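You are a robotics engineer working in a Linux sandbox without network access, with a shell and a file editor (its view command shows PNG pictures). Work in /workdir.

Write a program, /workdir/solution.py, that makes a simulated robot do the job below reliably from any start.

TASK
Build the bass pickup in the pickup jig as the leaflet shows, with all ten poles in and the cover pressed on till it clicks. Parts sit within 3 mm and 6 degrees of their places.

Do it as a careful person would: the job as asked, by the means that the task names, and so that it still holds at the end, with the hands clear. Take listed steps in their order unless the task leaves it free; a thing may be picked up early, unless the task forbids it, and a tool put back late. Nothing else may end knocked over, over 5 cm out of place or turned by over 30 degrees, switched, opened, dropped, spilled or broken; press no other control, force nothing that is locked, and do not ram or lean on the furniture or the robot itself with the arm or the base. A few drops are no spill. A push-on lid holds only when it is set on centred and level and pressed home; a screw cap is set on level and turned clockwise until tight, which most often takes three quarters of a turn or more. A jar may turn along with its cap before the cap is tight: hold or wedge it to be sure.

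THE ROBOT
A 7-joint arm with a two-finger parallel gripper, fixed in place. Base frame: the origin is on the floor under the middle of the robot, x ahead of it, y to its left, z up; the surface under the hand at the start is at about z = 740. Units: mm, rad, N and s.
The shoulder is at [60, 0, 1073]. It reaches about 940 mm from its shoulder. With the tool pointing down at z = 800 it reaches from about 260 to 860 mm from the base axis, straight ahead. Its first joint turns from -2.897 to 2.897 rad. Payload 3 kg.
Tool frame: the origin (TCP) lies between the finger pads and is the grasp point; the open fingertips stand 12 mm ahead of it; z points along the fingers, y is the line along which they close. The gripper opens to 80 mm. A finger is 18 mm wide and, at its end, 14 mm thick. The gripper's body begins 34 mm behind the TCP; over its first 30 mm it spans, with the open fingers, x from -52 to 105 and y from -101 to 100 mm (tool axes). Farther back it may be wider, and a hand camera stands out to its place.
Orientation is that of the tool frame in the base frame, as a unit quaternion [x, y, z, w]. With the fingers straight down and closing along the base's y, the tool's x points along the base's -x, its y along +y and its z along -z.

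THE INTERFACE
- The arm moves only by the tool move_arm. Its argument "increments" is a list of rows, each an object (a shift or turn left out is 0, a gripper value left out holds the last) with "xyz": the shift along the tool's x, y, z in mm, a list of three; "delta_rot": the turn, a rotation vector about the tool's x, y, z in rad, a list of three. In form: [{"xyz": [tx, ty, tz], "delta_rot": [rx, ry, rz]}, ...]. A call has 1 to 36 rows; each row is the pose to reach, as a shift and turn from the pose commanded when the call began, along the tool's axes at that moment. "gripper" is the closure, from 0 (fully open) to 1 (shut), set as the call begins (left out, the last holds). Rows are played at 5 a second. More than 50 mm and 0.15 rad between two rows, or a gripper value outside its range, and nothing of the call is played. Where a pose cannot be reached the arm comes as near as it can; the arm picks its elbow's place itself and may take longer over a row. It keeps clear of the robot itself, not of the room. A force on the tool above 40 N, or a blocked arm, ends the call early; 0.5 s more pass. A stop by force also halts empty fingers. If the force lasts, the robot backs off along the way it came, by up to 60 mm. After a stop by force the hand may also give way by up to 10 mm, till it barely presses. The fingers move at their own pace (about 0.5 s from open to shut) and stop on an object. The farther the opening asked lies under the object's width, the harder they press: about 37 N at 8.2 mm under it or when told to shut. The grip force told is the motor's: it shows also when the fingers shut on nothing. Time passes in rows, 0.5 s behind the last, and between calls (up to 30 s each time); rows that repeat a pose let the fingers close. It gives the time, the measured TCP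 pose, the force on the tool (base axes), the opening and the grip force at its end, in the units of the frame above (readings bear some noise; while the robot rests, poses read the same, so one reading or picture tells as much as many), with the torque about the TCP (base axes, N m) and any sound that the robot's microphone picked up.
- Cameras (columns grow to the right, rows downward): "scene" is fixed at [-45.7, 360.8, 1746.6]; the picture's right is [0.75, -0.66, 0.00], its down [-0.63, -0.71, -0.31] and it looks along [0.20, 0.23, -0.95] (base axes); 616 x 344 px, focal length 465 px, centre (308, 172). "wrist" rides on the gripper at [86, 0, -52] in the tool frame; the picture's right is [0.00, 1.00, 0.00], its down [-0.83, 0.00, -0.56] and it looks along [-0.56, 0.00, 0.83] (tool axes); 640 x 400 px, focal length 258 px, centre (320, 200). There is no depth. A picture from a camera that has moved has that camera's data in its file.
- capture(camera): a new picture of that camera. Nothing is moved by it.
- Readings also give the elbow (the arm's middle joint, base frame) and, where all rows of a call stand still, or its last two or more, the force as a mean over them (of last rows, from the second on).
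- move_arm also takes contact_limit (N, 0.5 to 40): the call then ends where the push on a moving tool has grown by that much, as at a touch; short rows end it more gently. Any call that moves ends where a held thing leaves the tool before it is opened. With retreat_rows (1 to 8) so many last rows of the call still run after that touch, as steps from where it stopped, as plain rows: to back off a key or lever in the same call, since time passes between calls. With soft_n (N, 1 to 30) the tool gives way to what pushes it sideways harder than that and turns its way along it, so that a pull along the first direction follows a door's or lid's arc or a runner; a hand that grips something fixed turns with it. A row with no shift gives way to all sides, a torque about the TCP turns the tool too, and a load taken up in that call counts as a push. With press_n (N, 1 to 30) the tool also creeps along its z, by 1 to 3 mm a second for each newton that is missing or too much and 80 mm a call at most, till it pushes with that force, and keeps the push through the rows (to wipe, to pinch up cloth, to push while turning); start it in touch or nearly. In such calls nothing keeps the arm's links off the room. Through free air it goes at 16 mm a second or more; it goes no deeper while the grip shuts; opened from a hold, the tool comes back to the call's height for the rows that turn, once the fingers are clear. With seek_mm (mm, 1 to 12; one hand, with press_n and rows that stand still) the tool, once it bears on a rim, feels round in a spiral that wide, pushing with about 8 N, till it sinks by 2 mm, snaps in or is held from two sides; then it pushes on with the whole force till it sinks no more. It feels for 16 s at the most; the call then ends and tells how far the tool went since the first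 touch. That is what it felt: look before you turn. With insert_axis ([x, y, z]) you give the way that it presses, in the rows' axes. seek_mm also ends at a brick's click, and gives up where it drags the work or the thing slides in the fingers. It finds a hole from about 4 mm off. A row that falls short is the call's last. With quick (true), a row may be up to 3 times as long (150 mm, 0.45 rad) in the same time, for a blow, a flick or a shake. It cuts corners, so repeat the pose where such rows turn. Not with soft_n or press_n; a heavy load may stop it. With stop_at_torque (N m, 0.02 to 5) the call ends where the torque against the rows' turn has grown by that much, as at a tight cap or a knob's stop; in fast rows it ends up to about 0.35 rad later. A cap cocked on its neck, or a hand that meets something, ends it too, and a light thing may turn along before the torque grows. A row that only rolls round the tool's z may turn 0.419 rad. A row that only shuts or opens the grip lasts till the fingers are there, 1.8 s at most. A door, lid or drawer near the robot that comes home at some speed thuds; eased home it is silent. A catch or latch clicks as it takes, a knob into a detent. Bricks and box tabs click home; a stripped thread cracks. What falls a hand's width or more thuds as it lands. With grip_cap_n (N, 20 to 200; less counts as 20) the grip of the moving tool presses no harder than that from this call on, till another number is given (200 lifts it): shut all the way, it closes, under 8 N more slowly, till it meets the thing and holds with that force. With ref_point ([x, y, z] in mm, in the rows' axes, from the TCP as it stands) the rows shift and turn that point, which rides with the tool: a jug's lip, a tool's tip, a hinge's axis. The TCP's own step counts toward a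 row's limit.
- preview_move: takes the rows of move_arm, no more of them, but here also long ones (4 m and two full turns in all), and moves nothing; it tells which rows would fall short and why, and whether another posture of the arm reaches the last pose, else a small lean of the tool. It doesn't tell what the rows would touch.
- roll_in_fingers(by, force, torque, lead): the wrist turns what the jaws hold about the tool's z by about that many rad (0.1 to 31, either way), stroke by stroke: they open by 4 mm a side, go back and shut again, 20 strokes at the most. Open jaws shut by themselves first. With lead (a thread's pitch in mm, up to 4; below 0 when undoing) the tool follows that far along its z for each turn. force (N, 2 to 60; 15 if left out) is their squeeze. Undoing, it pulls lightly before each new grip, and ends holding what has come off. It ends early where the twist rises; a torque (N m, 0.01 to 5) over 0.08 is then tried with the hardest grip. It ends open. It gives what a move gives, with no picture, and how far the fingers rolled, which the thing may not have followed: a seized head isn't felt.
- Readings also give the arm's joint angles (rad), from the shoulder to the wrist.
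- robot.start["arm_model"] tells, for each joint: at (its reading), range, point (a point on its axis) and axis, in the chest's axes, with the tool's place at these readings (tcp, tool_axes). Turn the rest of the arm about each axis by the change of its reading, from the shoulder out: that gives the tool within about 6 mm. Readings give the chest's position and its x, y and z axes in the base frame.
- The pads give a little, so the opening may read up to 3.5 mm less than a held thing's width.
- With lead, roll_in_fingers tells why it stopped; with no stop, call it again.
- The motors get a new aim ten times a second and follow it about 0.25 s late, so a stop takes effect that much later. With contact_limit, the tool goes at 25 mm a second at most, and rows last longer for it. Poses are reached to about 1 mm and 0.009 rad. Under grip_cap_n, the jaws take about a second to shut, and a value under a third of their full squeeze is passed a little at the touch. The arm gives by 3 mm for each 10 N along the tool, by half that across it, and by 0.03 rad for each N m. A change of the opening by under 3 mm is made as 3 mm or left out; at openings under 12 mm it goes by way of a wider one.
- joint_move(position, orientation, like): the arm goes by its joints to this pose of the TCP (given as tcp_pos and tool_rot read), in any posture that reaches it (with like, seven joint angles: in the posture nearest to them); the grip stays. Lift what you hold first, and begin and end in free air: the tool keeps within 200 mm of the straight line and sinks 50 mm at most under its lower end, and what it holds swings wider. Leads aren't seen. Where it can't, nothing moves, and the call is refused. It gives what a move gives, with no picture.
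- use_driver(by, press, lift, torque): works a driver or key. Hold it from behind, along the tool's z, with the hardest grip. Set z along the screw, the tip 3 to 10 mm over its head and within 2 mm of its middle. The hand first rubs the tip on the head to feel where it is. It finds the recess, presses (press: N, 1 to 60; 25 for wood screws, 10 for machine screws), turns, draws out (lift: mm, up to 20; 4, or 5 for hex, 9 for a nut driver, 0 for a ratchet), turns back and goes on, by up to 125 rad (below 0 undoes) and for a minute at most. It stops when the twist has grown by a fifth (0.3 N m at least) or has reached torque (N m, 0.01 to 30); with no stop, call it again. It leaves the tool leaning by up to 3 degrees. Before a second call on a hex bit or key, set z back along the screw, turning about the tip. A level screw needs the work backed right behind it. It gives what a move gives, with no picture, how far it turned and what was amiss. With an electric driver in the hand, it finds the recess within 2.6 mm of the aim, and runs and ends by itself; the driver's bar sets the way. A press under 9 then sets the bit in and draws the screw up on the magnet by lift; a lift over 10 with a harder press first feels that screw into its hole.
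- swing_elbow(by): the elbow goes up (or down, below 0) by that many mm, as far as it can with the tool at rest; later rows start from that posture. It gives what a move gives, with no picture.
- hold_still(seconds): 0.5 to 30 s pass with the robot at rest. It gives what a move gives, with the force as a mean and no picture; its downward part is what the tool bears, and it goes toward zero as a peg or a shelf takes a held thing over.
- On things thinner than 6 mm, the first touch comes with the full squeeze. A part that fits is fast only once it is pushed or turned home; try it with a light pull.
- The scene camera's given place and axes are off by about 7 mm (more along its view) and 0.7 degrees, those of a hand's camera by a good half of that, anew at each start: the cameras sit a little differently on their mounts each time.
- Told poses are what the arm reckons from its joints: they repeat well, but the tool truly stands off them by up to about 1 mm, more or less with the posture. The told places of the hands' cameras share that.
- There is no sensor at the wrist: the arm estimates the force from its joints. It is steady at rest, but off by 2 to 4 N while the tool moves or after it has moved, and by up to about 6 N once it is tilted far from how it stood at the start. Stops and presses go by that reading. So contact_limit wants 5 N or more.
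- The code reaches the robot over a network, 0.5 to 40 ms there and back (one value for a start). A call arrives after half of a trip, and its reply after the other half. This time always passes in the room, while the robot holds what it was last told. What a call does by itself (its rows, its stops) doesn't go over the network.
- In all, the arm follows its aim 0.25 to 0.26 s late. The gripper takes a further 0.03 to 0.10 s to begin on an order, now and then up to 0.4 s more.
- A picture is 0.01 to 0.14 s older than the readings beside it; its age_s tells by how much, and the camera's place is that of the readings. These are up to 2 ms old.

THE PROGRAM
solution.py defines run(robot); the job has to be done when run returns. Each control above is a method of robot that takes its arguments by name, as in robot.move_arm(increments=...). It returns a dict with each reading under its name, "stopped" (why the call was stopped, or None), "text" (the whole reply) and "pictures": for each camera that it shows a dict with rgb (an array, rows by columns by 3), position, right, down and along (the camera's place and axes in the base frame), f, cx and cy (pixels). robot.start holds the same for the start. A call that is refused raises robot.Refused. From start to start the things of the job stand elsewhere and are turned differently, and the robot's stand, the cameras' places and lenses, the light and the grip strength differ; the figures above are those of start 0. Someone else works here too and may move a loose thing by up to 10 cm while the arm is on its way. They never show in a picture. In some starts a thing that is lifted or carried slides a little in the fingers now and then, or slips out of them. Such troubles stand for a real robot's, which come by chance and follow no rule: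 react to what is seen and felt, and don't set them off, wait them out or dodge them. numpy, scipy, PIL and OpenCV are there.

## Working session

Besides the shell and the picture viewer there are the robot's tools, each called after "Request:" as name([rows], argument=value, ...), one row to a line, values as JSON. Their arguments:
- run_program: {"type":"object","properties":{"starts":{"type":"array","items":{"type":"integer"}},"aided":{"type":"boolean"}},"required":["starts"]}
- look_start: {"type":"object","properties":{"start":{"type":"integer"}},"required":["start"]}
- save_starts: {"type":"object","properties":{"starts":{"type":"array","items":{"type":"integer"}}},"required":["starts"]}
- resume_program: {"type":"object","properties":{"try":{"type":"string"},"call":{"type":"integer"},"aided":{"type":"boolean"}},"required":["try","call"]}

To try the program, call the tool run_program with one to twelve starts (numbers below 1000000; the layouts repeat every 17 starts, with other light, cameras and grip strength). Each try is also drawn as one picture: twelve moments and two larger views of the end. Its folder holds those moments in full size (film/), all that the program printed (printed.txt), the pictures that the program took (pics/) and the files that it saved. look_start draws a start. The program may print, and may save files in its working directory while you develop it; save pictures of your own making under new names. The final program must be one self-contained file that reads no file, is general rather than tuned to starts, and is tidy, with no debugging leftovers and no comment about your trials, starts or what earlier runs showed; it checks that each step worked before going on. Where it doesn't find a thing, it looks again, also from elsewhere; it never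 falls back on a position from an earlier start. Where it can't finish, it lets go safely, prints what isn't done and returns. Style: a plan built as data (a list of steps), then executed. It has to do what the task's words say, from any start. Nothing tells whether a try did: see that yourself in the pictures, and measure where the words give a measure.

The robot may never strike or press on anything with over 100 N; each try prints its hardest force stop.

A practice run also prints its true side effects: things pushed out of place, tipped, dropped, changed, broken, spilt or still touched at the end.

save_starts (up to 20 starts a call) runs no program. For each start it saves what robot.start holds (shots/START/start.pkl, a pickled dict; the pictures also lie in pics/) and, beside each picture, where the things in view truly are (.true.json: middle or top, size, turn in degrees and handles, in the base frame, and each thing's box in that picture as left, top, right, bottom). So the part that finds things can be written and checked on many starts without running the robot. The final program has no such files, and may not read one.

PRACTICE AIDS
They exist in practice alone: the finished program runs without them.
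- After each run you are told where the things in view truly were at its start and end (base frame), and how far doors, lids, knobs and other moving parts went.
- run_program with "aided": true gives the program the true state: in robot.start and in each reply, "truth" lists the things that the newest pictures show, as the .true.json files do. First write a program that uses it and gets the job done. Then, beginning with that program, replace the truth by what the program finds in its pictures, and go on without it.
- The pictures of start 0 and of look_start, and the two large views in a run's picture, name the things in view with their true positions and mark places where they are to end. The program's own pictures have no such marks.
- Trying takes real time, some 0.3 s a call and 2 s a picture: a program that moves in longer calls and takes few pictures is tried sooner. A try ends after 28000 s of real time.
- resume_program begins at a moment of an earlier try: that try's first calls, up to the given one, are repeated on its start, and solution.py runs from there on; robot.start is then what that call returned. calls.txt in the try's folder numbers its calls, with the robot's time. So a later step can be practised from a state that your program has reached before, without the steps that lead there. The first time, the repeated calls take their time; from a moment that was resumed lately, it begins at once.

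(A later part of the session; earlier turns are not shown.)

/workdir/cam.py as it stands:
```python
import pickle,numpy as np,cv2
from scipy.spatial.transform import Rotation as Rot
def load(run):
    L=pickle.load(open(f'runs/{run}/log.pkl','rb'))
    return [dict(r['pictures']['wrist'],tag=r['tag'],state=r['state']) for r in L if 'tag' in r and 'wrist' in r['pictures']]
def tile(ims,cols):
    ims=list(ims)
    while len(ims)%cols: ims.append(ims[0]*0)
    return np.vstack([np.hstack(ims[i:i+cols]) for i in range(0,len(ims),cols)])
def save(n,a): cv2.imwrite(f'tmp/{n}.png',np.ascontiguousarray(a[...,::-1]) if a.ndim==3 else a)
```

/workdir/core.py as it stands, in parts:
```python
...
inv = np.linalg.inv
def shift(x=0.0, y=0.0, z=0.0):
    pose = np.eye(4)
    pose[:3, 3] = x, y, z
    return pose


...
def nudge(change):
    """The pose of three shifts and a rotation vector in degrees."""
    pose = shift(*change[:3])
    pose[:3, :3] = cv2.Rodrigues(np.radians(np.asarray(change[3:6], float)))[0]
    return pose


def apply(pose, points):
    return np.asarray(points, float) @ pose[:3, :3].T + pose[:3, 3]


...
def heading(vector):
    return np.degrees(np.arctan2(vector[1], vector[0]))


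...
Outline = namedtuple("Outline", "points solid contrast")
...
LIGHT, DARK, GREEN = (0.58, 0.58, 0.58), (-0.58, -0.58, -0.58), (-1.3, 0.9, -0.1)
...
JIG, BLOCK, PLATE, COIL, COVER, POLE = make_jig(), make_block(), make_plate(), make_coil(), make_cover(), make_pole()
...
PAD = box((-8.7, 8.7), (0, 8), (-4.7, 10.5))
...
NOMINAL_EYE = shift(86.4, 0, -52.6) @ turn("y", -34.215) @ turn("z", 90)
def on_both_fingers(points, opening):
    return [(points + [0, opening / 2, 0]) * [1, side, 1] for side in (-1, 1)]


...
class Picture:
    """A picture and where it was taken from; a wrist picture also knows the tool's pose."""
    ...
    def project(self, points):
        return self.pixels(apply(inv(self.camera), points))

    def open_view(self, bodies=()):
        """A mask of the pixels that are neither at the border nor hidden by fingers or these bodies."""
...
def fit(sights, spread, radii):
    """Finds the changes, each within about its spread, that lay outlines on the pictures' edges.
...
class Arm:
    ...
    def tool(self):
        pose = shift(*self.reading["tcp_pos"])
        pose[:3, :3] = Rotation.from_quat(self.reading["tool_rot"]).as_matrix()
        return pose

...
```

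Request:
run_program(starts=[4,7,11,14,0,1,2,5], aided=true)

```text
start 4: the program ran to its end; ended at 46 s after 32 calls; force stops 0; side effects: none; picture: runs/010_start4/film.png
truly, at the start (base frame, mm): green baseplate middle [68.0, 720.0, 758.0], turned 1.0 degrees; wound bass coil middle [6.0, 525.0, 747.0], turned 174.0 degrees; wound bass coil middle [-59.0, 601.0, 747.0], turned 25.0 degrees; pole piece middle [288.0, 740.0, 750.0], turned -19.0 degrees; pole piece middle [422.0, 705.0, 750.0], turned -150.0 degrees; pole piece middle [163.0, 473.0, 750.0], turned 21.0 degrees; pole piece middle [228.0, 543.0, 750.0], turned 139.0 degrees; pole piece middle [388.0, 628.0, 745.0], turned 108.0 degrees; pole piece middle [210.0, 475.0, 750.0], turned -47.0 degrees; pole piece middle [436.0, 569.0, 750.0], turned -177.0 degrees; pole piece middle [109.0, 467.0, 750.0], turned 43.0 degrees; black bass cover middle [200.0, 699.0, 749.0], turned -22.0 degrees; baseplate rest middle [68.0, 720.0, 747.0], turned 1.0 degrees
truly, at the end (base frame, mm): green baseplate middle [68.0, 720.0, 758.0], turned 1.0 degrees; wound bass coil middle [6.0, 525.0, 747.0], turned 174.0 degrees; wound bass coil middle [-59.0, 601.0, 747.0], turned 25.0 degrees; pole piece middle [288.0, 740.0, 750.0], turned -19.0 degrees; pole piece middle [422.0, 705.0, 750.0], turned -150.0 degrees; pole piece middle [388.0, 628.0, 745.0], turned 108.0 degrees; black bass cover middle [200.0, 699.0, 749.0], turned -22.0 degrees; control pot middle [492.0, 626.0, 757.0], turned -35.0 degrees; control pot middle [554.0, 692.0, 757.0], turned 60.0 degrees; drilled pole block middle [320.0, 614.0, 749.0], turned 0.0 degrees; control pot middle [557.0, 560.0,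 757.0], turned 20.0 degrees; bass pickup leaflet middle [221.0, 898.0, 873.0], turned -6.0 degrees; control plate middle [720.0, 720.0, 755.0], turned 0.0 degrees; plate rest middle [720.0, 720.0, 747.0], turned 0.0 degrees; control plate leaflet middle [720.0, 919.0, 873.0], turned 0.0 degrees; baseplate rest middle [68.0, 720.0, 747.0], turned 1.0 degrees
[0.66, 0.5] 0.87
10

start 7: the program ran to its end; ended at 47 s after 32 calls; force stops 0; side effects: none; picture: runs/010_start7/film.png
truly, at the start (base frame, mm): green baseplate middle [500.0, 574.0, 758.0], turned -64.0 degrees; wound bass coil middle [440.0, 323.0, 747.0], turned 114.0 degrees; wound bass coil middle [267.0, 416.0, 747.0], turned -144.0 degrees; pole piece middle [371.0, 391.0, 750.0], turned 21.0 degrees; pole piece middle [493.0, 343.0, 750.0], turned 91.0 degrees; pole piece middle [579.0, 293.0, 750.0], turned 114.0 degrees; pole piece middle [464.0, 477.0, 750.0], turned 26.0 degrees; pole piece middle [800.0, 273.0, 750.0], turned -138.0 degrees; pole piece middle [773.0, 349.0, 750.0], turned 0.0 degrees; pole piece middle [556.0, 257.0, 750.0], turned -116.0 degrees; pole piece middle [526.0, 488.0, 750.0], turned 95.0 degrees; pole piece middle [726.0, 388.0, 745.0], turned 123.0 degrees; black bass cover middle [648.0, 467.0, 749.0], turned -42.0 degrees
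truly, at the end (base frame, mm): green baseplate middle [500.0, 574.0, 758.0], turned -64.0 degrees; wound bass coil middle [440.0, 323.0, 747.0], turned 114.0 degrees; wound bass coil middle [267.0, 416.0, 747.0], turned -144.0 degrees; pole piece middle [371.0, 391.0, 750.0], turned 21.0 degrees; pole piece middle [493.0, 343.0, 750.0], turned 91.0 degrees; pole piece middle [579.0, 293.0, 750.0], turned 114.0 degrees; pole piece middle [464.0, 477.0, 750.0], turned 26.0 degrees; pole piece middle [800.0, 273.0, 750.0], turned -138.0 degrees; pole piece middle [773.0, 349.0, 750.0], turned 0.0 degrees; pole piece middle [556.0, 257.0, 750.0], turned -116.0 degrees; pole piece middle [526.0, 488.0, 750.0], turned 95.0 degrees; pole piece middle [726.0, 388.0, 745.0], turned 123.0 degrees; black bass cover middle [648.0, 467.0, 749.0], turned -42.0 degrees; drilled pole block middle [679.0, 283.0, 749.0], turned -45.0 degrees; baseplate rest middle [500.0, 574.0, 747.0], turned -64.0 degrees; control pot middle [791.0, 165.0, 757.0], turned -80.0 degrees
[0.75, 0.55] 0.98
10

start 11: the program ran to its end; ended at 45 s after 32 calls; force stops 0; side effects: none; picture: runs/010_start11/film.png
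truly, at the start (base frame, mm): green baseplate middle [737.0, 367.0, 758.0], turned -87.0 degrees; wound bass coil middle [727.0, 478.0, 747.0], turned 31.0 degrees; wound bass coil middle [518.0, 536.0, 747.0], turned -71.0 degrees; pole piece middle [646.0, 189.0, 750.0], turned 13.0 degrees; pole piece middle [532.0, 94.0, 750.0], turned 58.0 degrees; pole piece middle [764.0, 147.0, 750.0], turned 38.0 degrees; pole piece middle [556.0, 195.0, 750.0], turned -163.0 degrees; pole piece middle [499.0, 126.0, 750.0], turned -94.0 degrees; pole piece middle [711.0, 218.0, 750.0], turned 128.0 degrees; pole piece middle [681.0, 235.0, 745.0], turned 81.0 degrees; pole piece middle [676.0, 307.0, 750.0], turned 74.0 degrees; pole piece middle [748.0, 35.0, 745.0], turned 73.0 degrees; pole piece middle [512.0, 223.0, 750.0], turned 38.0 degrees; black bass cover middle [449.0, 347.0, 749.0], turned -45.0 degrees; control pot middle [560.0, -106.0, 757.0], turned -70.0 degrees; control pot middle [626.0, -42.0, 757.0], turned -125.0 degrees
truly, at the end (base frame, mm): green baseplate middle [737.0, 367.0, 758.0], turned -87.0 degrees; wound bass coil middle [727.0, 478.0, 747.0], turned 31.0 degrees; wound bass coil middle [518.0, 536.0, 747.0], turned -71.0 degrees; pole piece middle [646.0, 189.0, 750.0], turned 13.0 degrees; pole piece middle [764.0, 147.0, 750.0], turned 38.0 degrees; pole piece middle [711.0, 218.0, 750.0], turned 128.0 degrees; pole piece middle [681.0, 235.0, 745.0], turned 81.0 degrees; pole piece middle [676.0, 307.0, 750.0], turned 74.0 degrees; pole piece middle [748.0, 35.0, 745.0], turned 73.0 degrees; black bass cover middle [449.0, 347.0, 749.0], turned -45.0 degrees; drilled pole block middle [646.0, 90.0, 749.0], turned -101.0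 degrees; baseplate rest middle [737.0, 367.0, 747.0], turned -87.0 degrees; bass pickup leaflet middle [915.0, 304.0, 873.0], turned -90.0 degrees; control pot middle [693.0, -104.0, 757.0], turned -30.0 degrees
[0.75, 0.53] 0.99
10

start 14: the program ran to its end; ended at 45 s after 32 calls; force stops 0; side effects: none; picture: runs/010_start14/film.png
truly, at the start (base frame, mm): green baseplate middle [507.0, 605.0, 758.0], turned -32.0 degrees; wound bass coil middle [411.0, 293.0, 747.0], turned 43.0 degrees; wound bass coil middle [412.0, 577.0, 747.0], turned -59.0 degrees; pole piece middle [725.0, 466.0, 750.0], turned 167.0 degrees; pole piece middle [409.0, 503.0, 750.0], turned -86.0 degrees; pole piece middle [789.0, 318.0, 750.0], turned 3.0 degrees; pole piece middle [675.0, 244.0, 750.0], turned -130.0 degrees; pole piece middle [557.0, 231.0, 750.0], turned 55.0 degrees; pole piece middle [757.0, 264.0, 750.0], turned 57.0 degrees; pole piece middle [544.0, 267.0, 750.0], turned -55.0 degrees; pole piece middle [428.0, 509.0, 745.0], turned -140.0 degrees; pole piece middle [414.0, 405.0, 750.0], turned 107.0 degrees; black bass cover middle [630.0, 480.0, 749.0], turned -104.0 degrees
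truly, at the end (base frame, mm): green baseplate middle [507.0, 605.0, 758.0], turned -32.0 degrees; wound bass coil middle [411.0, 293.0, 747.0], turned 43.0 degrees; wound bass coil middle [412.0, 577.0, 747.0], turned -59.0 degrees; pole piece middle [725.0, 466.0, 750.0], turned 167.0 degrees; pole piece middle [409.0, 503.0, 750.0], turned -86.0 degrees; pole piece middle [428.0, 509.0, 745.0], turned -140.0 degrees; pole piece middle [414.0, 405.0, 750.0], turned 107.0 degrees; black bass cover middle [630.0, 480.0, 749.0], turned -104.0 degrees; baseplate rest middle [507.0, 605.0, 747.0], turned -32.0 degrees; drilled pole block middle [643.0, 318.0, 749.0], turned -45.0 degrees; bass pickup leaflet middle [715.0, 654.0, 873.0], turned -45.0 degrees
[0.76, 0.54] 0.86
10

start 0: the program ran to its end; ended at 45 s after 32 calls; force stops 0; side effects: none; picture: runs/010_start0/film.png
truly, at the start (base frame, mm): green baseplate middle [43.0, 745.0, 758.0], turned 11.0 degrees; wound bass coil middle [-94.0, 620.0, 747.0], turned -169.0 degrees; wound bass coil middle [44.0, 496.0, 747.0], turned 131.0 degrees; pole piece middle [370.0, 518.0, 750.0], turned -46.0 degrees; black bass cover middle [361.0, 767.0, 749.0], turned 176.0 degrees; control pot middle [507.0, 560.0, 757.0], turned 20.0 degrees; control pot middle [442.0, 626.0, 757.0], turned -35.0 degrees; drilled pole block middle [280.0, 630.0, 749.0], turned 0.0 degrees
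truly, at the end (base frame, mm): green baseplate middle [43.0, 745.0, 758.0], turned 11.0 degrees; wound bass coil middle [-94.0, 620.0, 747.0], turned -169.0 degrees; wound bass coil middle [44.0, 496.0, 747.0], turned 131.0 degrees; pole piece middle [175.0, 777.0, 750.0], turned 4.0 degrees; pole piece middle [204.0, 795.0, 750.0], turned -154.0 degrees; black bass cover middle [361.0, 767.0, 749.0], turned 176.0 degrees; bass pickup leaflet middle [89.0, 926.0, 873.0], turned 0.0 degrees; baseplate rest middle [43.0, 745.0, 747.0], turned 11.0 degrees; drilled pole block middle [280.0, 630.0, 749.0], turned 0.0 degrees; control pot middle [442.0, 626.0, 757.0], turned -35.0 degrees; control pot middle [504.0, 692.0, 757.0], turned 60.0 degrees; control pot middle [507.0, 560.0, 757.0], turned 20.0 degrees
[0.74, 0.51] 0.98
10

start 1: the program ran to its end; ended at 46 s after 32 calls; force stops 0; side effects: none; picture: runs/010_start1/film.png
truly, at the start (base frame, mm): green baseplate middle [563.0, 538.0, 758.0], turned -55.0 degrees; wound bass coil middle [378.0, 365.0, 747.0], turned 147.0 degrees; wound bass coil middle [387.0, 532.0, 747.0], turned -102.0 degrees; pole piece middle [484.0, 570.0, 750.0], turned 63.0 degrees; pole piece middle [477.0, 308.0, 750.0], turned 46.0 degrees; pole piece middle [616.0, 190.0, 750.0], turned 148.0 degrees; pole piece middle [563.0, 194.0, 750.0], turned 94.0 degrees; pole piece middle [752.0, 410.0, 750.0], turned -162.0 degrees; pole piece middle [713.0, 488.0, 750.0], turned 35.0 degrees; pole piece middle [499.0, 281.0, 750.0], turned -54.0 degrees; black bass cover middle [644.0, 417.0, 749.0], turned -60.0 degrees
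truly, at the end (base frame, mm): green baseplate middle [563.0, 538.0, 758.0], turned -55.0 degrees; wound bass coil middle [378.0, 365.0, 747.0], turned 147.0 degrees; wound bass coil middle [387.0, 532.0, 747.0], turned -102.0 degrees; pole piece middle [484.0, 570.0, 750.0], turned 63.0 degrees; pole piece middle [749.0, 255.0, 750.0], turned 126.0 degrees; pole piece middle [477.0, 308.0, 750.0], turned 46.0 degrees; pole piece middle [579.0, 155.0, 750.0], turned 61.0 degrees; pole piece middle [616.0, 190.0, 750.0], turned 148.0 degrees; pole piece middle [563.0, 194.0, 750.0], turned 94.0 degrees; pole piece middle [694.0, 214.0, 750.0], turned 59.0 degrees; pole piece middle [752.0, 410.0, 750.0], turned -162.0 degrees; pole piece middle [713.0, 488.0, 750.0], turned 35.0 degrees; pole piece middle [499.0, 281.0, 750.0], turned -54.0 degrees; black bass cover middle [644.0, 417.0, 749.0], turned -60.0 degrees; drilled pole block middle [679.0, 283.0, 749.0], turned -45.0 degrees; baseplate rest middle [563.0, 538.0, 747.0], turned -55.0 degrees
[0.7, 0.48] 0.81
10

start 2: the program ran to its end; ended at 42 s after 32 calls; force stops 0; side effects: none; picture: runs/010_start2/film.png
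truly, at the start (base frame, mm): green baseplate middle [591.0, 40.0, 758.0], turned -124.0 degrees; wound bass coil middle [406.0, -220.0, 747.0], turned 155.0 degrees; wound bass coil middle [393.0, -96.0, 747.0], turned 10.0 degrees; pole piece middle [562.0, -270.0, 750.0], turned -105.0 degrees; pole piece middle [499.0, -375.0, 750.0], turned 128.0 degrees; pole piece middle [579.0, -402.0, 750.0], turned 39.0 degrees; pole piece middle [654.0, -384.0, 750.0], turned -21.0 degrees; pole piece middle [612.0, -247.0, 750.0], turned 38.0 degrees; pole piece middle [740.0, -407.0, 750.0], turned -32.0 degrees; pole piece middle [587.0, -277.0, 750.0], turned -112.0 degrees; pole piece middle [642.0, -422.0, 750.0], turned -40.0 degrees; pole piece middle [582.0, -41.0, 750.0], turned 46.0 degrees; black bass cover middle [733.0, -105.0, 749.0], turned -80.0 degrees; baseplate rest middle [591.0, 40.0, 747.0], turned -124.0 degrees; drilled pole block middle [630.0, -330.0, 749.0], turned -90.0 degrees
truly, at the end (base frame, mm): green baseplate middle [591.0, 40.0, 758.0], turned -124.0 degrees; wound bass coil middle [406.0, -220.0, 747.0], turned 155.0 degrees; wound bass coil middle [393.0, -96.0, 747.0], turned 10.0 degrees; pole piece middle [499.0, -375.0, 750.0], turned 128.0 degrees; pole piece middle [579.0, -402.0, 750.0], turned 39.0 degrees; pole piece middle [654.0, -384.0, 750.0], turned -21.0 degrees; pole piece middle [612.0, -247.0, 750.0], turned 38.0 degrees; pole piece middle [740.0, -407.0, 750.0], turned -32.0 degrees; pole piece middle [786.0, -305.0, 750.0], turned 63.0 degrees; pole piece middle [587.0, -277.0, 750.0], turned -112.0 degrees; pole piece middle [642.0, -422.0, 750.0], turned -40.0 degrees; black bass cover middle [733.0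, -105.0, 749.0], turned -80.0 degrees; control pot middle [626.0, -492.0, 757.0], turned -125.0 degrees; drilled pole block middle [630.0, -330.0, 749.0], turned -90.0 degrees; control pot middle [561.0, -556.0, 757.0], turned -70.0 degrees; control pot middle [693.0, -554.0, 757.0], turned -30.0 degrees
[0.65, 0.52] 0.99
10

start 5: the program ran to its end; ended at 46 s after 32 calls; force stops 0; side effects: none; picture: runs/010_start5/film.png
truly, at the start (base frame, mm): green baseplate middle [-20.0, 737.0, 758.0], turned 2.0 degrees; wound bass coil middle [-150.0, 784.0, 747.0], turned 171.0 degrees; wound bass coil middle [-143.0, 660.0, 747.0], turned -95.0 degrees; pole piece middle [299.0, 543.0, 750.0], turned -159.0 degrees; pole piece middle [338.0, 532.0, 750.0], turned 90.0 degrees; black bass cover middle [110.0, 754.0, 749.0], turned -1.0 degrees; control pot middle [457.0, 560.0, 757.0], turned 20.0 degrees; control pot middle [392.0, 626.0, 757.0], turned -35.0 degrees; drilled pole block middle [237.0, 669.0, 749.0], turned -10.0 degrees; control pot middle [454.0, 692.0, 757.0], turned 60.0 degrees
truly, at the end (base frame, mm): green baseplate middle [-20.0, 737.0, 758.0], turned 2.0 degrees; wound bass coil middle [-150.0, 784.0, 747.0], turned 171.0 degrees; wound bass coil middle [-143.0, 660.0, 747.0], turned -95.0 degrees; pole piece middle [10.0, 793.0, 750.0], turned 172.0 degrees; pole piece middle [23.0, 514.0, 750.0], turned -49.0 degrees; pole piece middle [71.0, 546.0, 750.0], turned 26.0 degrees; pole piece middle [260.0, 756.0, 750.0], turned -153.0 degrees; pole piece middle [203.0, 787.0, 750.0], turned -170.0 degrees; pole piece middle [-32.0, 525.0, 750.0], turned -106.0 degrees; pole piece middle [151.0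, 555.0, 750.0], turned -169.0 degrees; black bass cover middle [110.0, 754.0, 749.0], turned -1.0 degrees; baseplate rest middle [-20.0, 737.0, 747.0], turned 2.0 degrees; drilled pole block middle [237.0, 669.0, 749.0], turned -10.0 degrees; bass pickup leaflet middle [66.0, 921.0, 873.0], turned 0.0 degrees; control pot middle [392.0, 626.0, 757.0], turned -35.0 degrees; control pot middle [457.0, 560.0, 757.0], turned 20.0 degrees
[0.78, 0.52] 0.97
10
```

```bash
cd /workdir && cat > data.py <<'E'
import pickle,glob
from core import *
from cam import tile,save
RUNS={int(p.split('start')[1].split('/')[0]):p for p in sorted(glob.glob('runs/0[01][0-9]_start*/data.pkl'))}
def load(s,eye=NOMINAL_EYE):
    d=pickle.load(open(RUNS[s],'rb'))
    pics=[]
    for e in d['log']:
        p=Picture(e['data'],e['tcp'],e['opening'],eye); p.tag=e['tag']; p.raw=e['data']['rgb']; pics.append(p)
    return pics,d['J'],d['truth']
E
python3 -c "
from data import *
print(RUNS.keys())
pics,J,T=load(11)
save('a',tile([p.raw[::-1,::-1] for p in pics if p.tag in('survey','near')],3))
save('b',tile([p.raw[::-1,::-1] for p in pics if p.tag in('cal',)],3))
"
```

```text
dict_keys([12, 3, 0, 1, 11, 14, 2, 4, 5, 7])
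```

View /workdir/tmp/a.png

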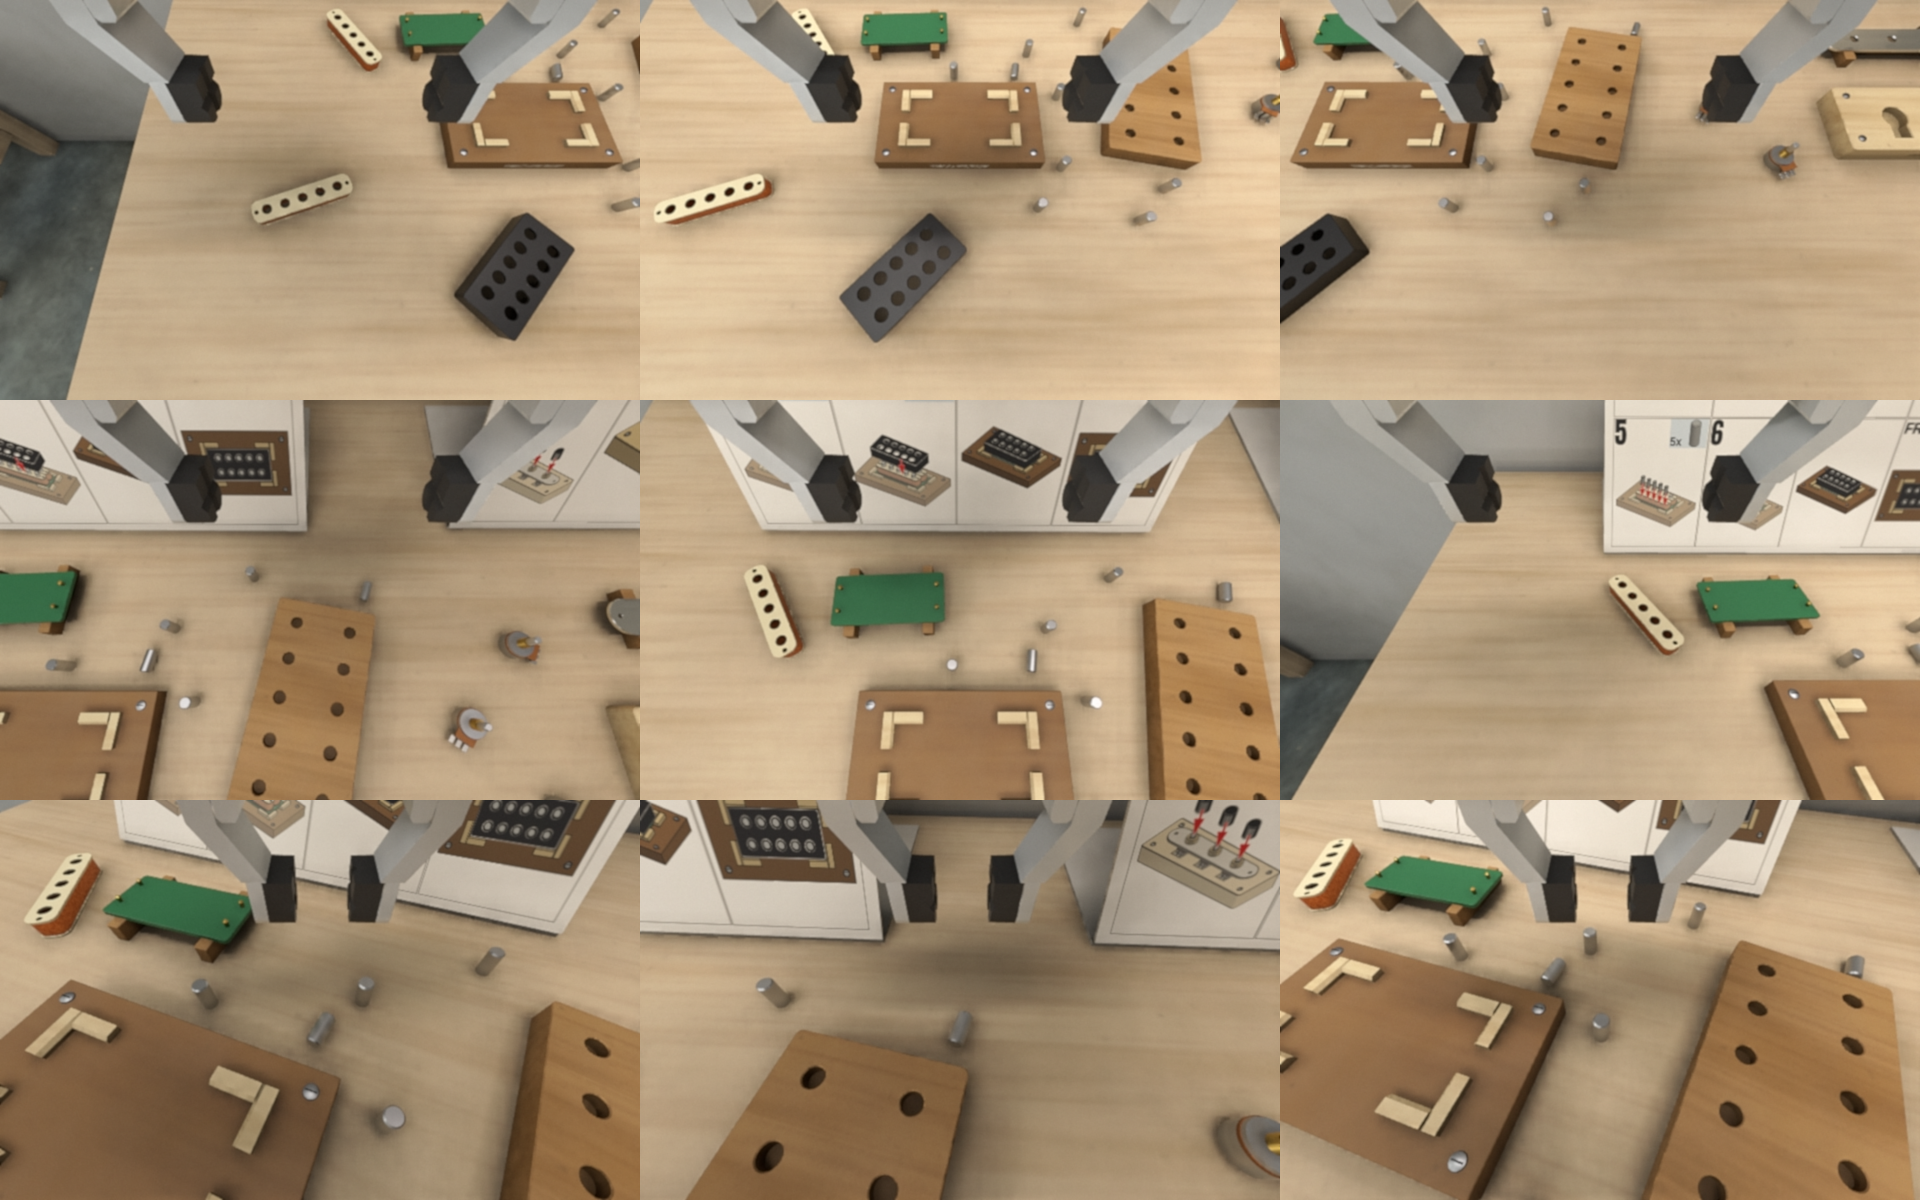

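View /workdir/tmp/b.png

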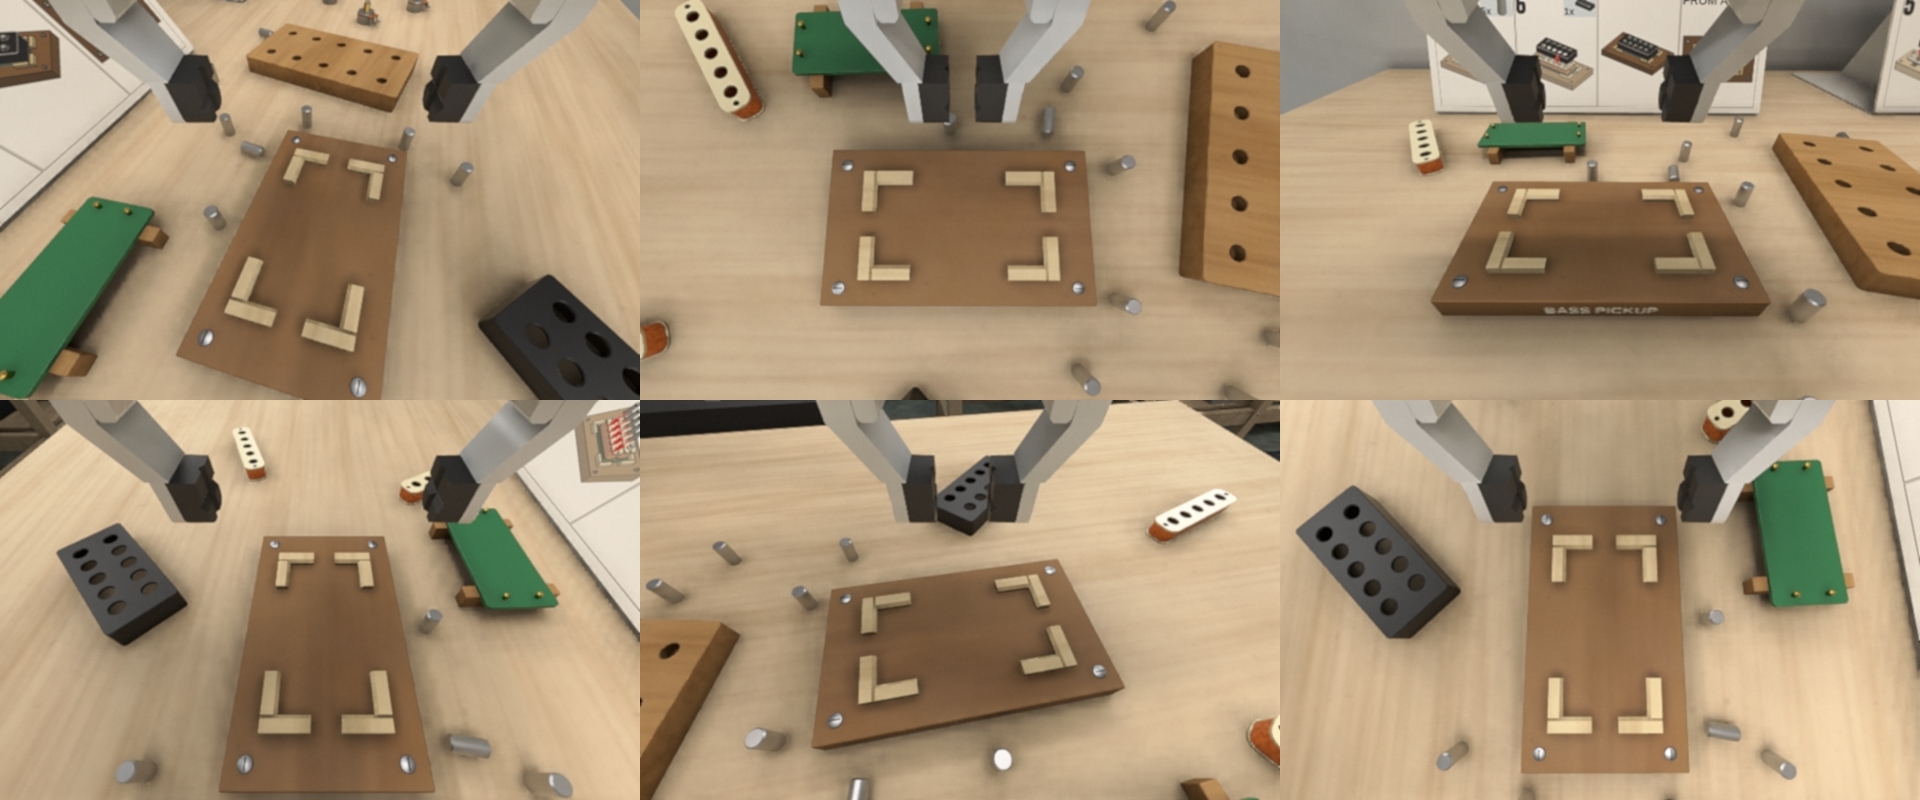

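```bash
cd /workdir && cat > t_cal.py <<'E'
from data import *
import time
np.set_printoptions(precision=2,suppress=True,linewidth=150)
def calib(pics,J):
    n=len(pics)
    sights=[]
    for i,p in enumerate(pics):
        sights.append((p,JIG.outlines,p.open_view(p.fingers),lambda x,p=p,i=i: inv(p.tool@nudge([*x[12+3*i:15+3*i],0,0,0])@nudge(x[:6])@NOMINAL_EYE)@J@nudge(x[6:12])))
    ch,q=fit(sights,[4,4,4,.6,.6,.6,8,8,5,.1,.1,3]+[0.1]*(3*n),(16,10,6,4,3,2,2))
    return ch,q
out={}
for s in sorted(RUNS):
    pics,J,T=load(s)
    cal=[p for p in pics if p.tag=='cal']
    t=time.time(); ch,q=calib(cal,J)
    J2=J@nudge(ch[6:12])
    print(s,ch[:6],J2[:3,3],round(heading(J2[:,0]),2),np.array([a for a,b in q]),round(time.time()-t,1), np.abs(ch[12:]).max().round(2))
    out[s]=(nudge(ch[:6])@NOMINAL_EYE,J2)
pickle.dump(out,open('tmp/cal0.pkl','wb'))
ims=[]
for s in (0,4,11):
  pics,J,T=load(s,out[s][0])
  for p in [p for p in pics if p.tag=='cal'][:3]:
    im=cv2.resize(p.raw,None,fx=6,fy=6,interpolation=cv2.INTER_CUBIC)
    pad=on_both_fingers(PAD,p.opening)[1]
    px=(p.project(apply(p.tool,pad))+.5)*6-.5
    for i in range(8):
        for j in range(i):
            if bin(i^j).count('1')==1: cv2.line(im,tuple(px[i].round().astype(int)),tuple(px[j].round().astype(int)),(255,0,0),1)
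    c=px.mean(0).astype(int); ims.append(im[c[1]-250:c[1]+250,c[0]-250:c[0]+250])
save('a',tile(ims,3))
E
python3 t_cal.py
```

```text
0 [-1.73  0.82  2.02  0.01 -0.33  0.2 ] [ 99.39 605.65 740.1 ] -0.25 [0.91 0.96 0.99 0.91 0.89 0.9 ] 0.2 0.12
1 [ 1.7  -1.59 -2.73 -0.06 -0.18 -0.03] [532.55 393.08 739.65] -45.44 [0.91 0.93 0.98 0.92 0.97 0.96] 0.2 0.14
2 [-0.7   0.99  1.81  0.17  0.41 -0.26] [ 605.25 -150.01  739.64] -89.78 [0.91 0.96 0.93 0.93 0.96 0.97] 0.2 0.15
3 [ 1.15  2.54 -2.52  0.15 -0.02 -0.23] [604.74 -50.55 739.27] -89.97 [0.91 0.92 0.95 0.92 0.94 0.92] 0.2 0.13
4 [ 0.73 -2.34  0.41 -0.11  0.3   0.77] [150.5  605.37 739.94] -0.48 [0.92 0.96 0.95 0.91 0.98 0.99] 0.2 0.17
5 [ 3.68 -0.52  1.01  0.05  0.05 -0.3 ] [ 49.1  604.8  738.93] 0.12 [0.91 0.98 0.94 1.   0.95 0.9 ] 0.2 0.12
7 [ 3.83  1.32 -0.44 -0.03 -0.34  0.22] [533.71 392.69 739.28] -44.96 [0.9  0.89 0.87 0.9  0.88 0.9 ] 0.2 0.16
11 [-2.19  0.97  1.06  0.22  0.1   0.21] [604.55 300.21 739.3 ] -90.0 [0.83 0.82 0.88 0.88 0.83 0.92] 0.2 0.13
12 [ 2.15  0.07 -9.42  0.06  0.2   0.03] [498.19 498.45 739.55] -44.81 [0.91 1.   0.99 0.99 0.94 0.97] 0.2 0.22
14 [-3.51  0.82 -0.72 -0.01 -0.36 -0.12] [498.81 426.54 739.  ] -44.96 [0.87 0.86 0.92 0.85 0.78 0.87] 0.2 0.08
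```

View /workdir/tmp/a.png

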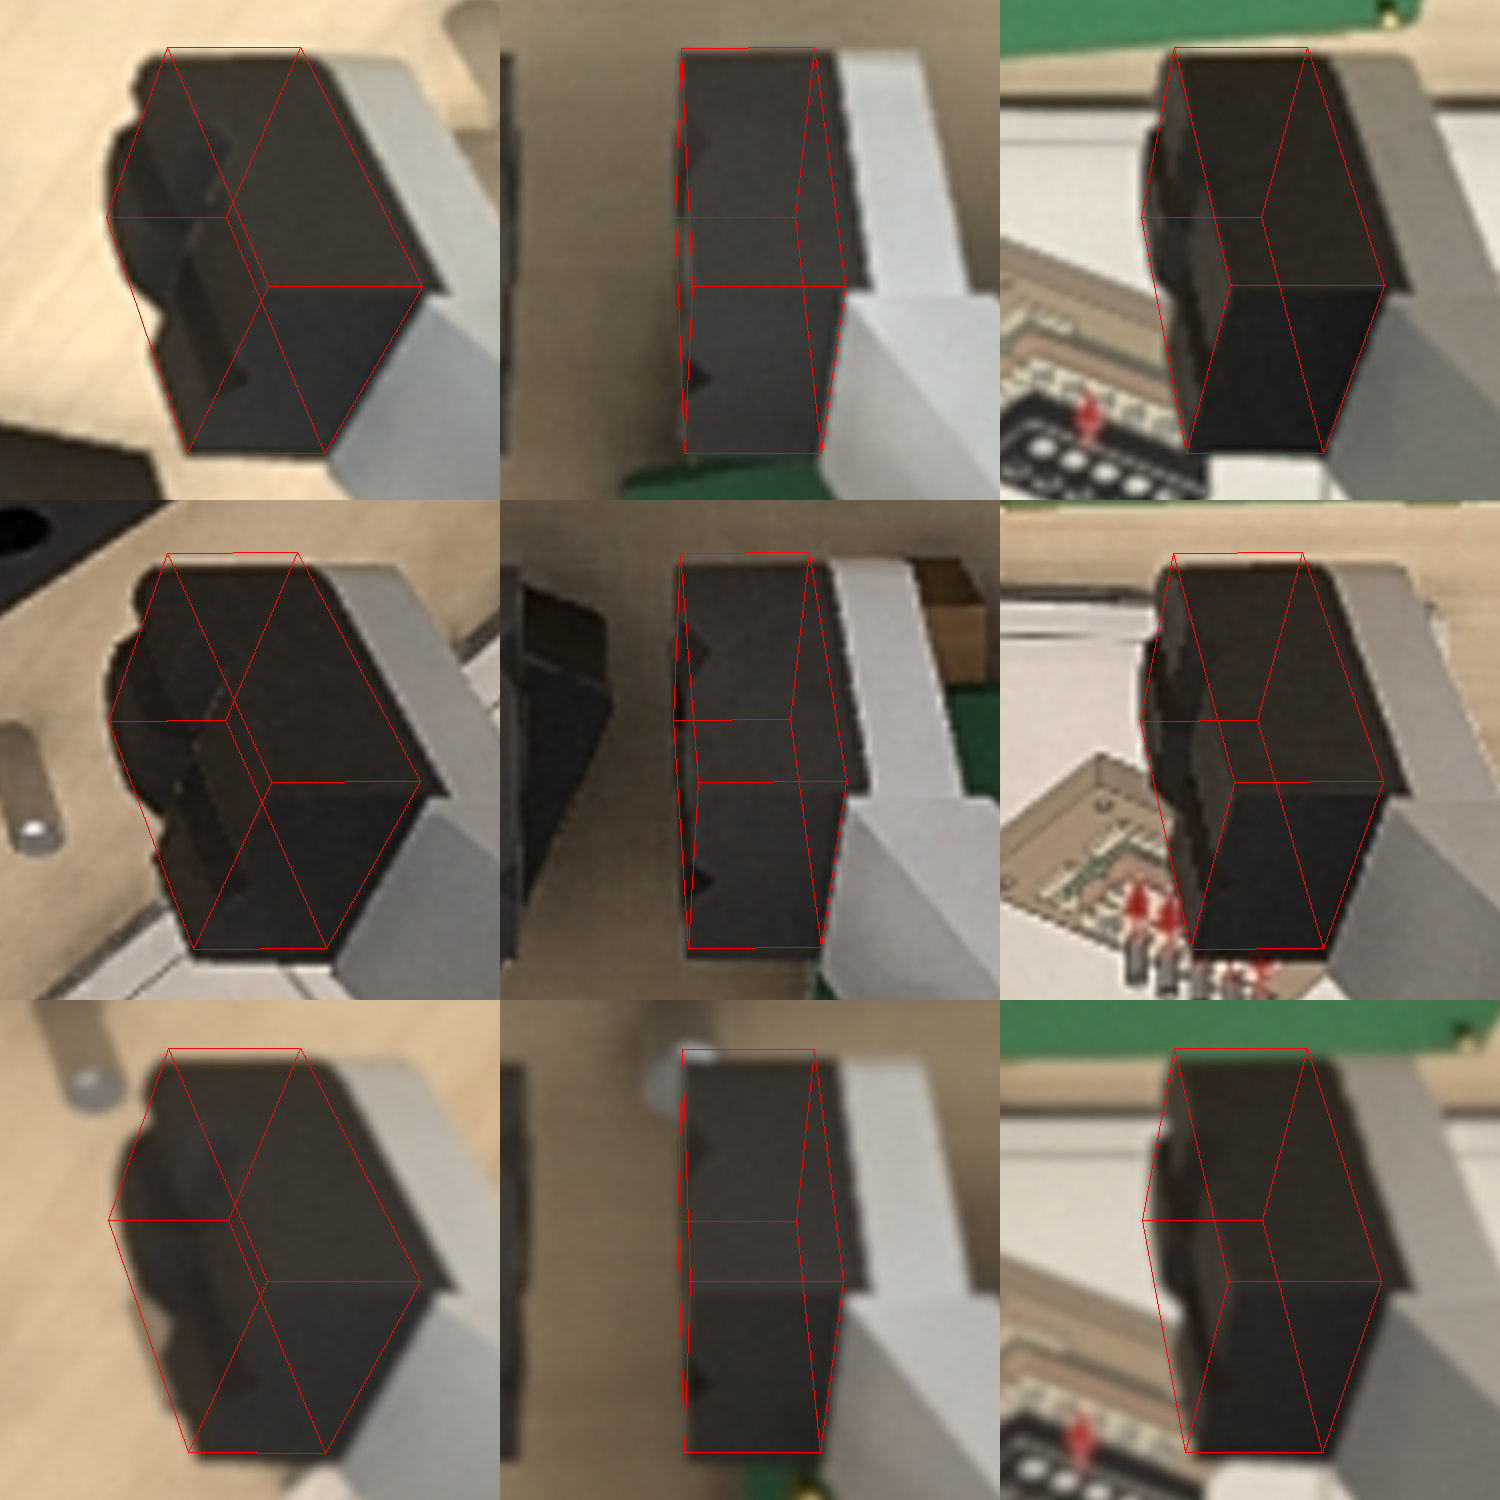

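```bash
cd /workdir && cat > t_cal2.py <<'E'
from data import *
np.set_printoptions(precision=2,suppress=True,linewidth=150)
cal0=pickle.load(open('tmp/cal0.pkl','rb'))
res=[]
for s in sorted(RUNS):
    pics,J,T=load(s,cal0[s][0])
    cal=[p for p in pics if p.tag=='cal']
    sights=[]
    for p in cal:
        for side in (-1,1):
            M=inv(p.eye)@np.diag([1,side,1,1.])@shift(y=p.opening/2)
            def place(x,M=M):
                S=np.eye(4); S[1,1]=(8+x[1]-x[0])/8; S[1,3]=x[0]; S[2,2]=(15.2+x[3]-x[2])/15.2; S[2,3]=-4.7+x[2]+4.7*S[2,2]
                return shift()@M@S
            sights.append((p,[Outline(PAD,True,DARK)],p.open_view(),place))
    ch,q=fit(sights,[1,1,1,1],(4,3,2,2))
    print(s,ch,np.array([a for a,b in q])); res.append(ch)
print(np.mean(res,0),np.std(res,0))
E
python3 t_cal2.py
```

```text
0 [-0.05  0.5  -0.1  -0.3 ] [0.42 0.6  0.68 0.42 0.48 0.64 0.42 0.58 0.53 0.62 0.49 0.54]
1 [-0.09  0.31 -0.37 -0.5 ] [0.49 0.59 0.51 0.78 0.61 0.66 0.5  0.64 0.53 0.74 0.58 0.62]
2 [ 0.08  0.26 -0.56 -0.59] [0.63 0.64 0.79 0.46 0.61 0.62 0.59 0.64 0.68 0.74 0.61 0.61]
3 [ 0.07  1.19 -0.53 -0.75] [0.68 0.39 0.79 0.84 0.67 0.51 0.68 0.39 0.74 0.4  0.68 0.51]
4 [-0.13  0.39 -0.67 -0.79] [0.47 0.61 0.28 0.64 0.48 0.63 0.47 0.61 0.54 0.71 0.5  0.57]
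5 [ 0.16  1.48 -0.27 -0.3 ] [0.66 0.65 0.57 0.81 0.61 0.73 0.69 0.68 0.88 0.83 0.67 0.67]
7 [ 0.23  1.46 -0.53 -0.61] [0.64 0.63 0.51 0.49 0.63 0.71 0.63 0.64 0.77 0.82 0.58 0.67]
11 [ 0.3   0.57 -0.64 -0.84] [0.58 0.54 0.58 0.62 0.62 0.64 0.58 0.59 0.64 0.66 0.62 0.59]
12 [-0.09  0.33 -0.69 -0.88] [0.62 0.53 0.27 0.38 0.61 0.62 0.6  0.5  0.78 0.68 0.61 0.57]
14 [ 0.17  1.41 -0.69 -0.95] [0.66 0.37 0.79 0.84 0.67 0.69 0.59 0.41 0.73 0.78 0.66 0.59]
[ 0.06  0.79 -0.51 -0.65] [0.14 0.5  0.19 0.22]
```

```bash
cd /workdir && sed -i 's/^def load(s,eye=NOMINAL_EYE):/import os\nCAL=pickle.load(open("tmp\/cal0.pkl","rb"))\ndef load(s):\n    eye=CAL[s][0]/; s/return pics,d\[.J.\],d\[.truth.\]/return pics,CAL[s][1],d["truth"]/' data.py && python3 -c "
from data import *
ims=[]
for s in (0,1,2,4,5,7,12,14,3):
    pics,J,T=load(s)
    ims.append([p for p in pics if p.tag=='survey'][4].raw[::-1,::-1])
save('a',tile(ims,3))
"
```

```text
(no output)
```

View /workdir/tmp/a.png

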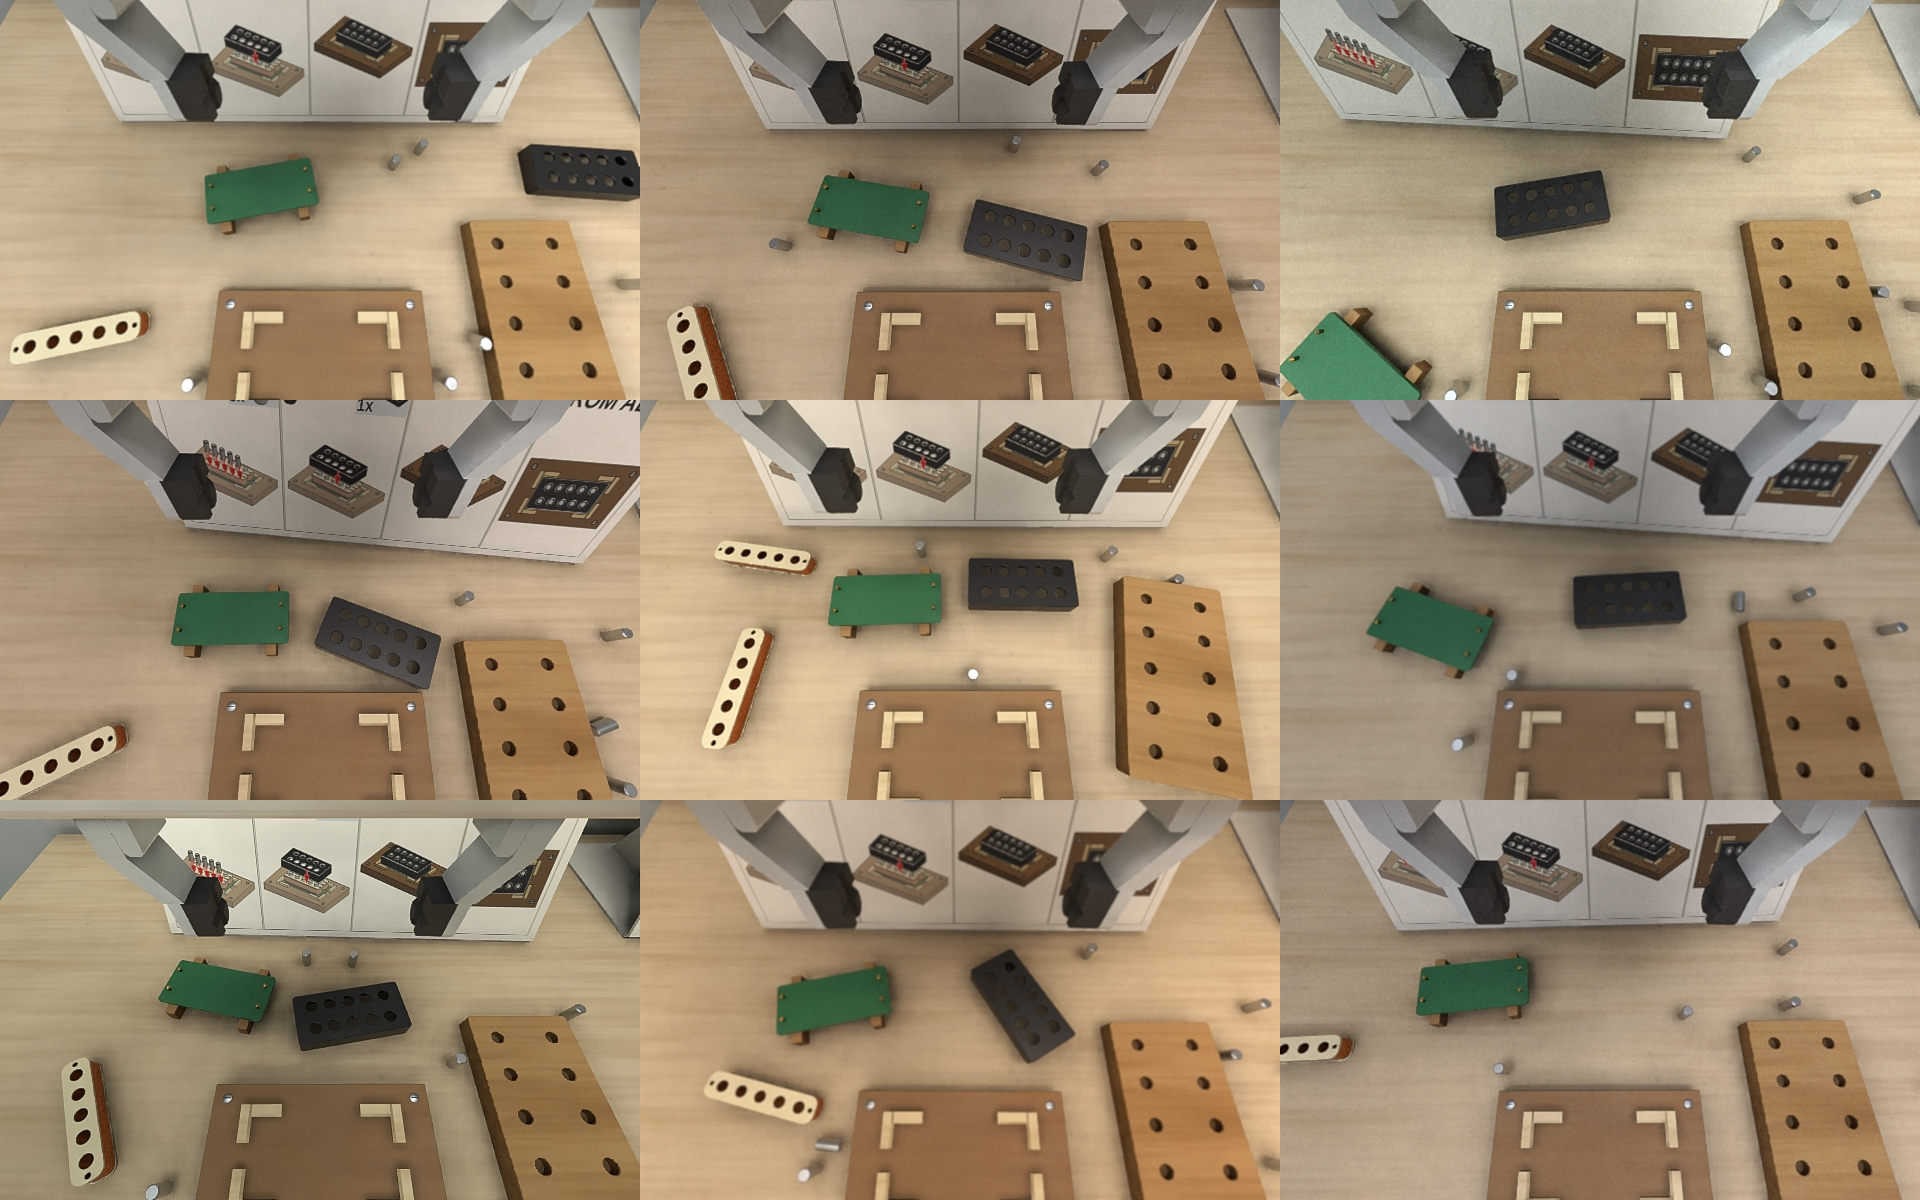

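```bash
cd /workdir && python3 -c "
from data import *
ims=[]
def grey(p):
    l=np.log(p.rgb+10); y=l[...,0]-l[...,2]
    return np.median(y[:260])-y
for s,i in ((0,4),(2,4),(7,4),(14,4),(12,4),(4,3)):
    pics,J,T=load(s)
    p=[p for p in pics if p.tag=='survey'][i]
    ims.append(np.clip(100+grey(p)*300,0,255).astype(np.uint8)[::-1,::-1])
for s,i in ((7,0),(14,0),(4,0)):
    pics,J,T=load(s)
    p=[p for p in pics if p.tag=='near'][i]
    ims.append(np.clip(100+grey(p)*300,0,255).astype(np.uint8)[::-1,::-1])
save('a',tile(ims,3))
"
```

```text
(no output)
```

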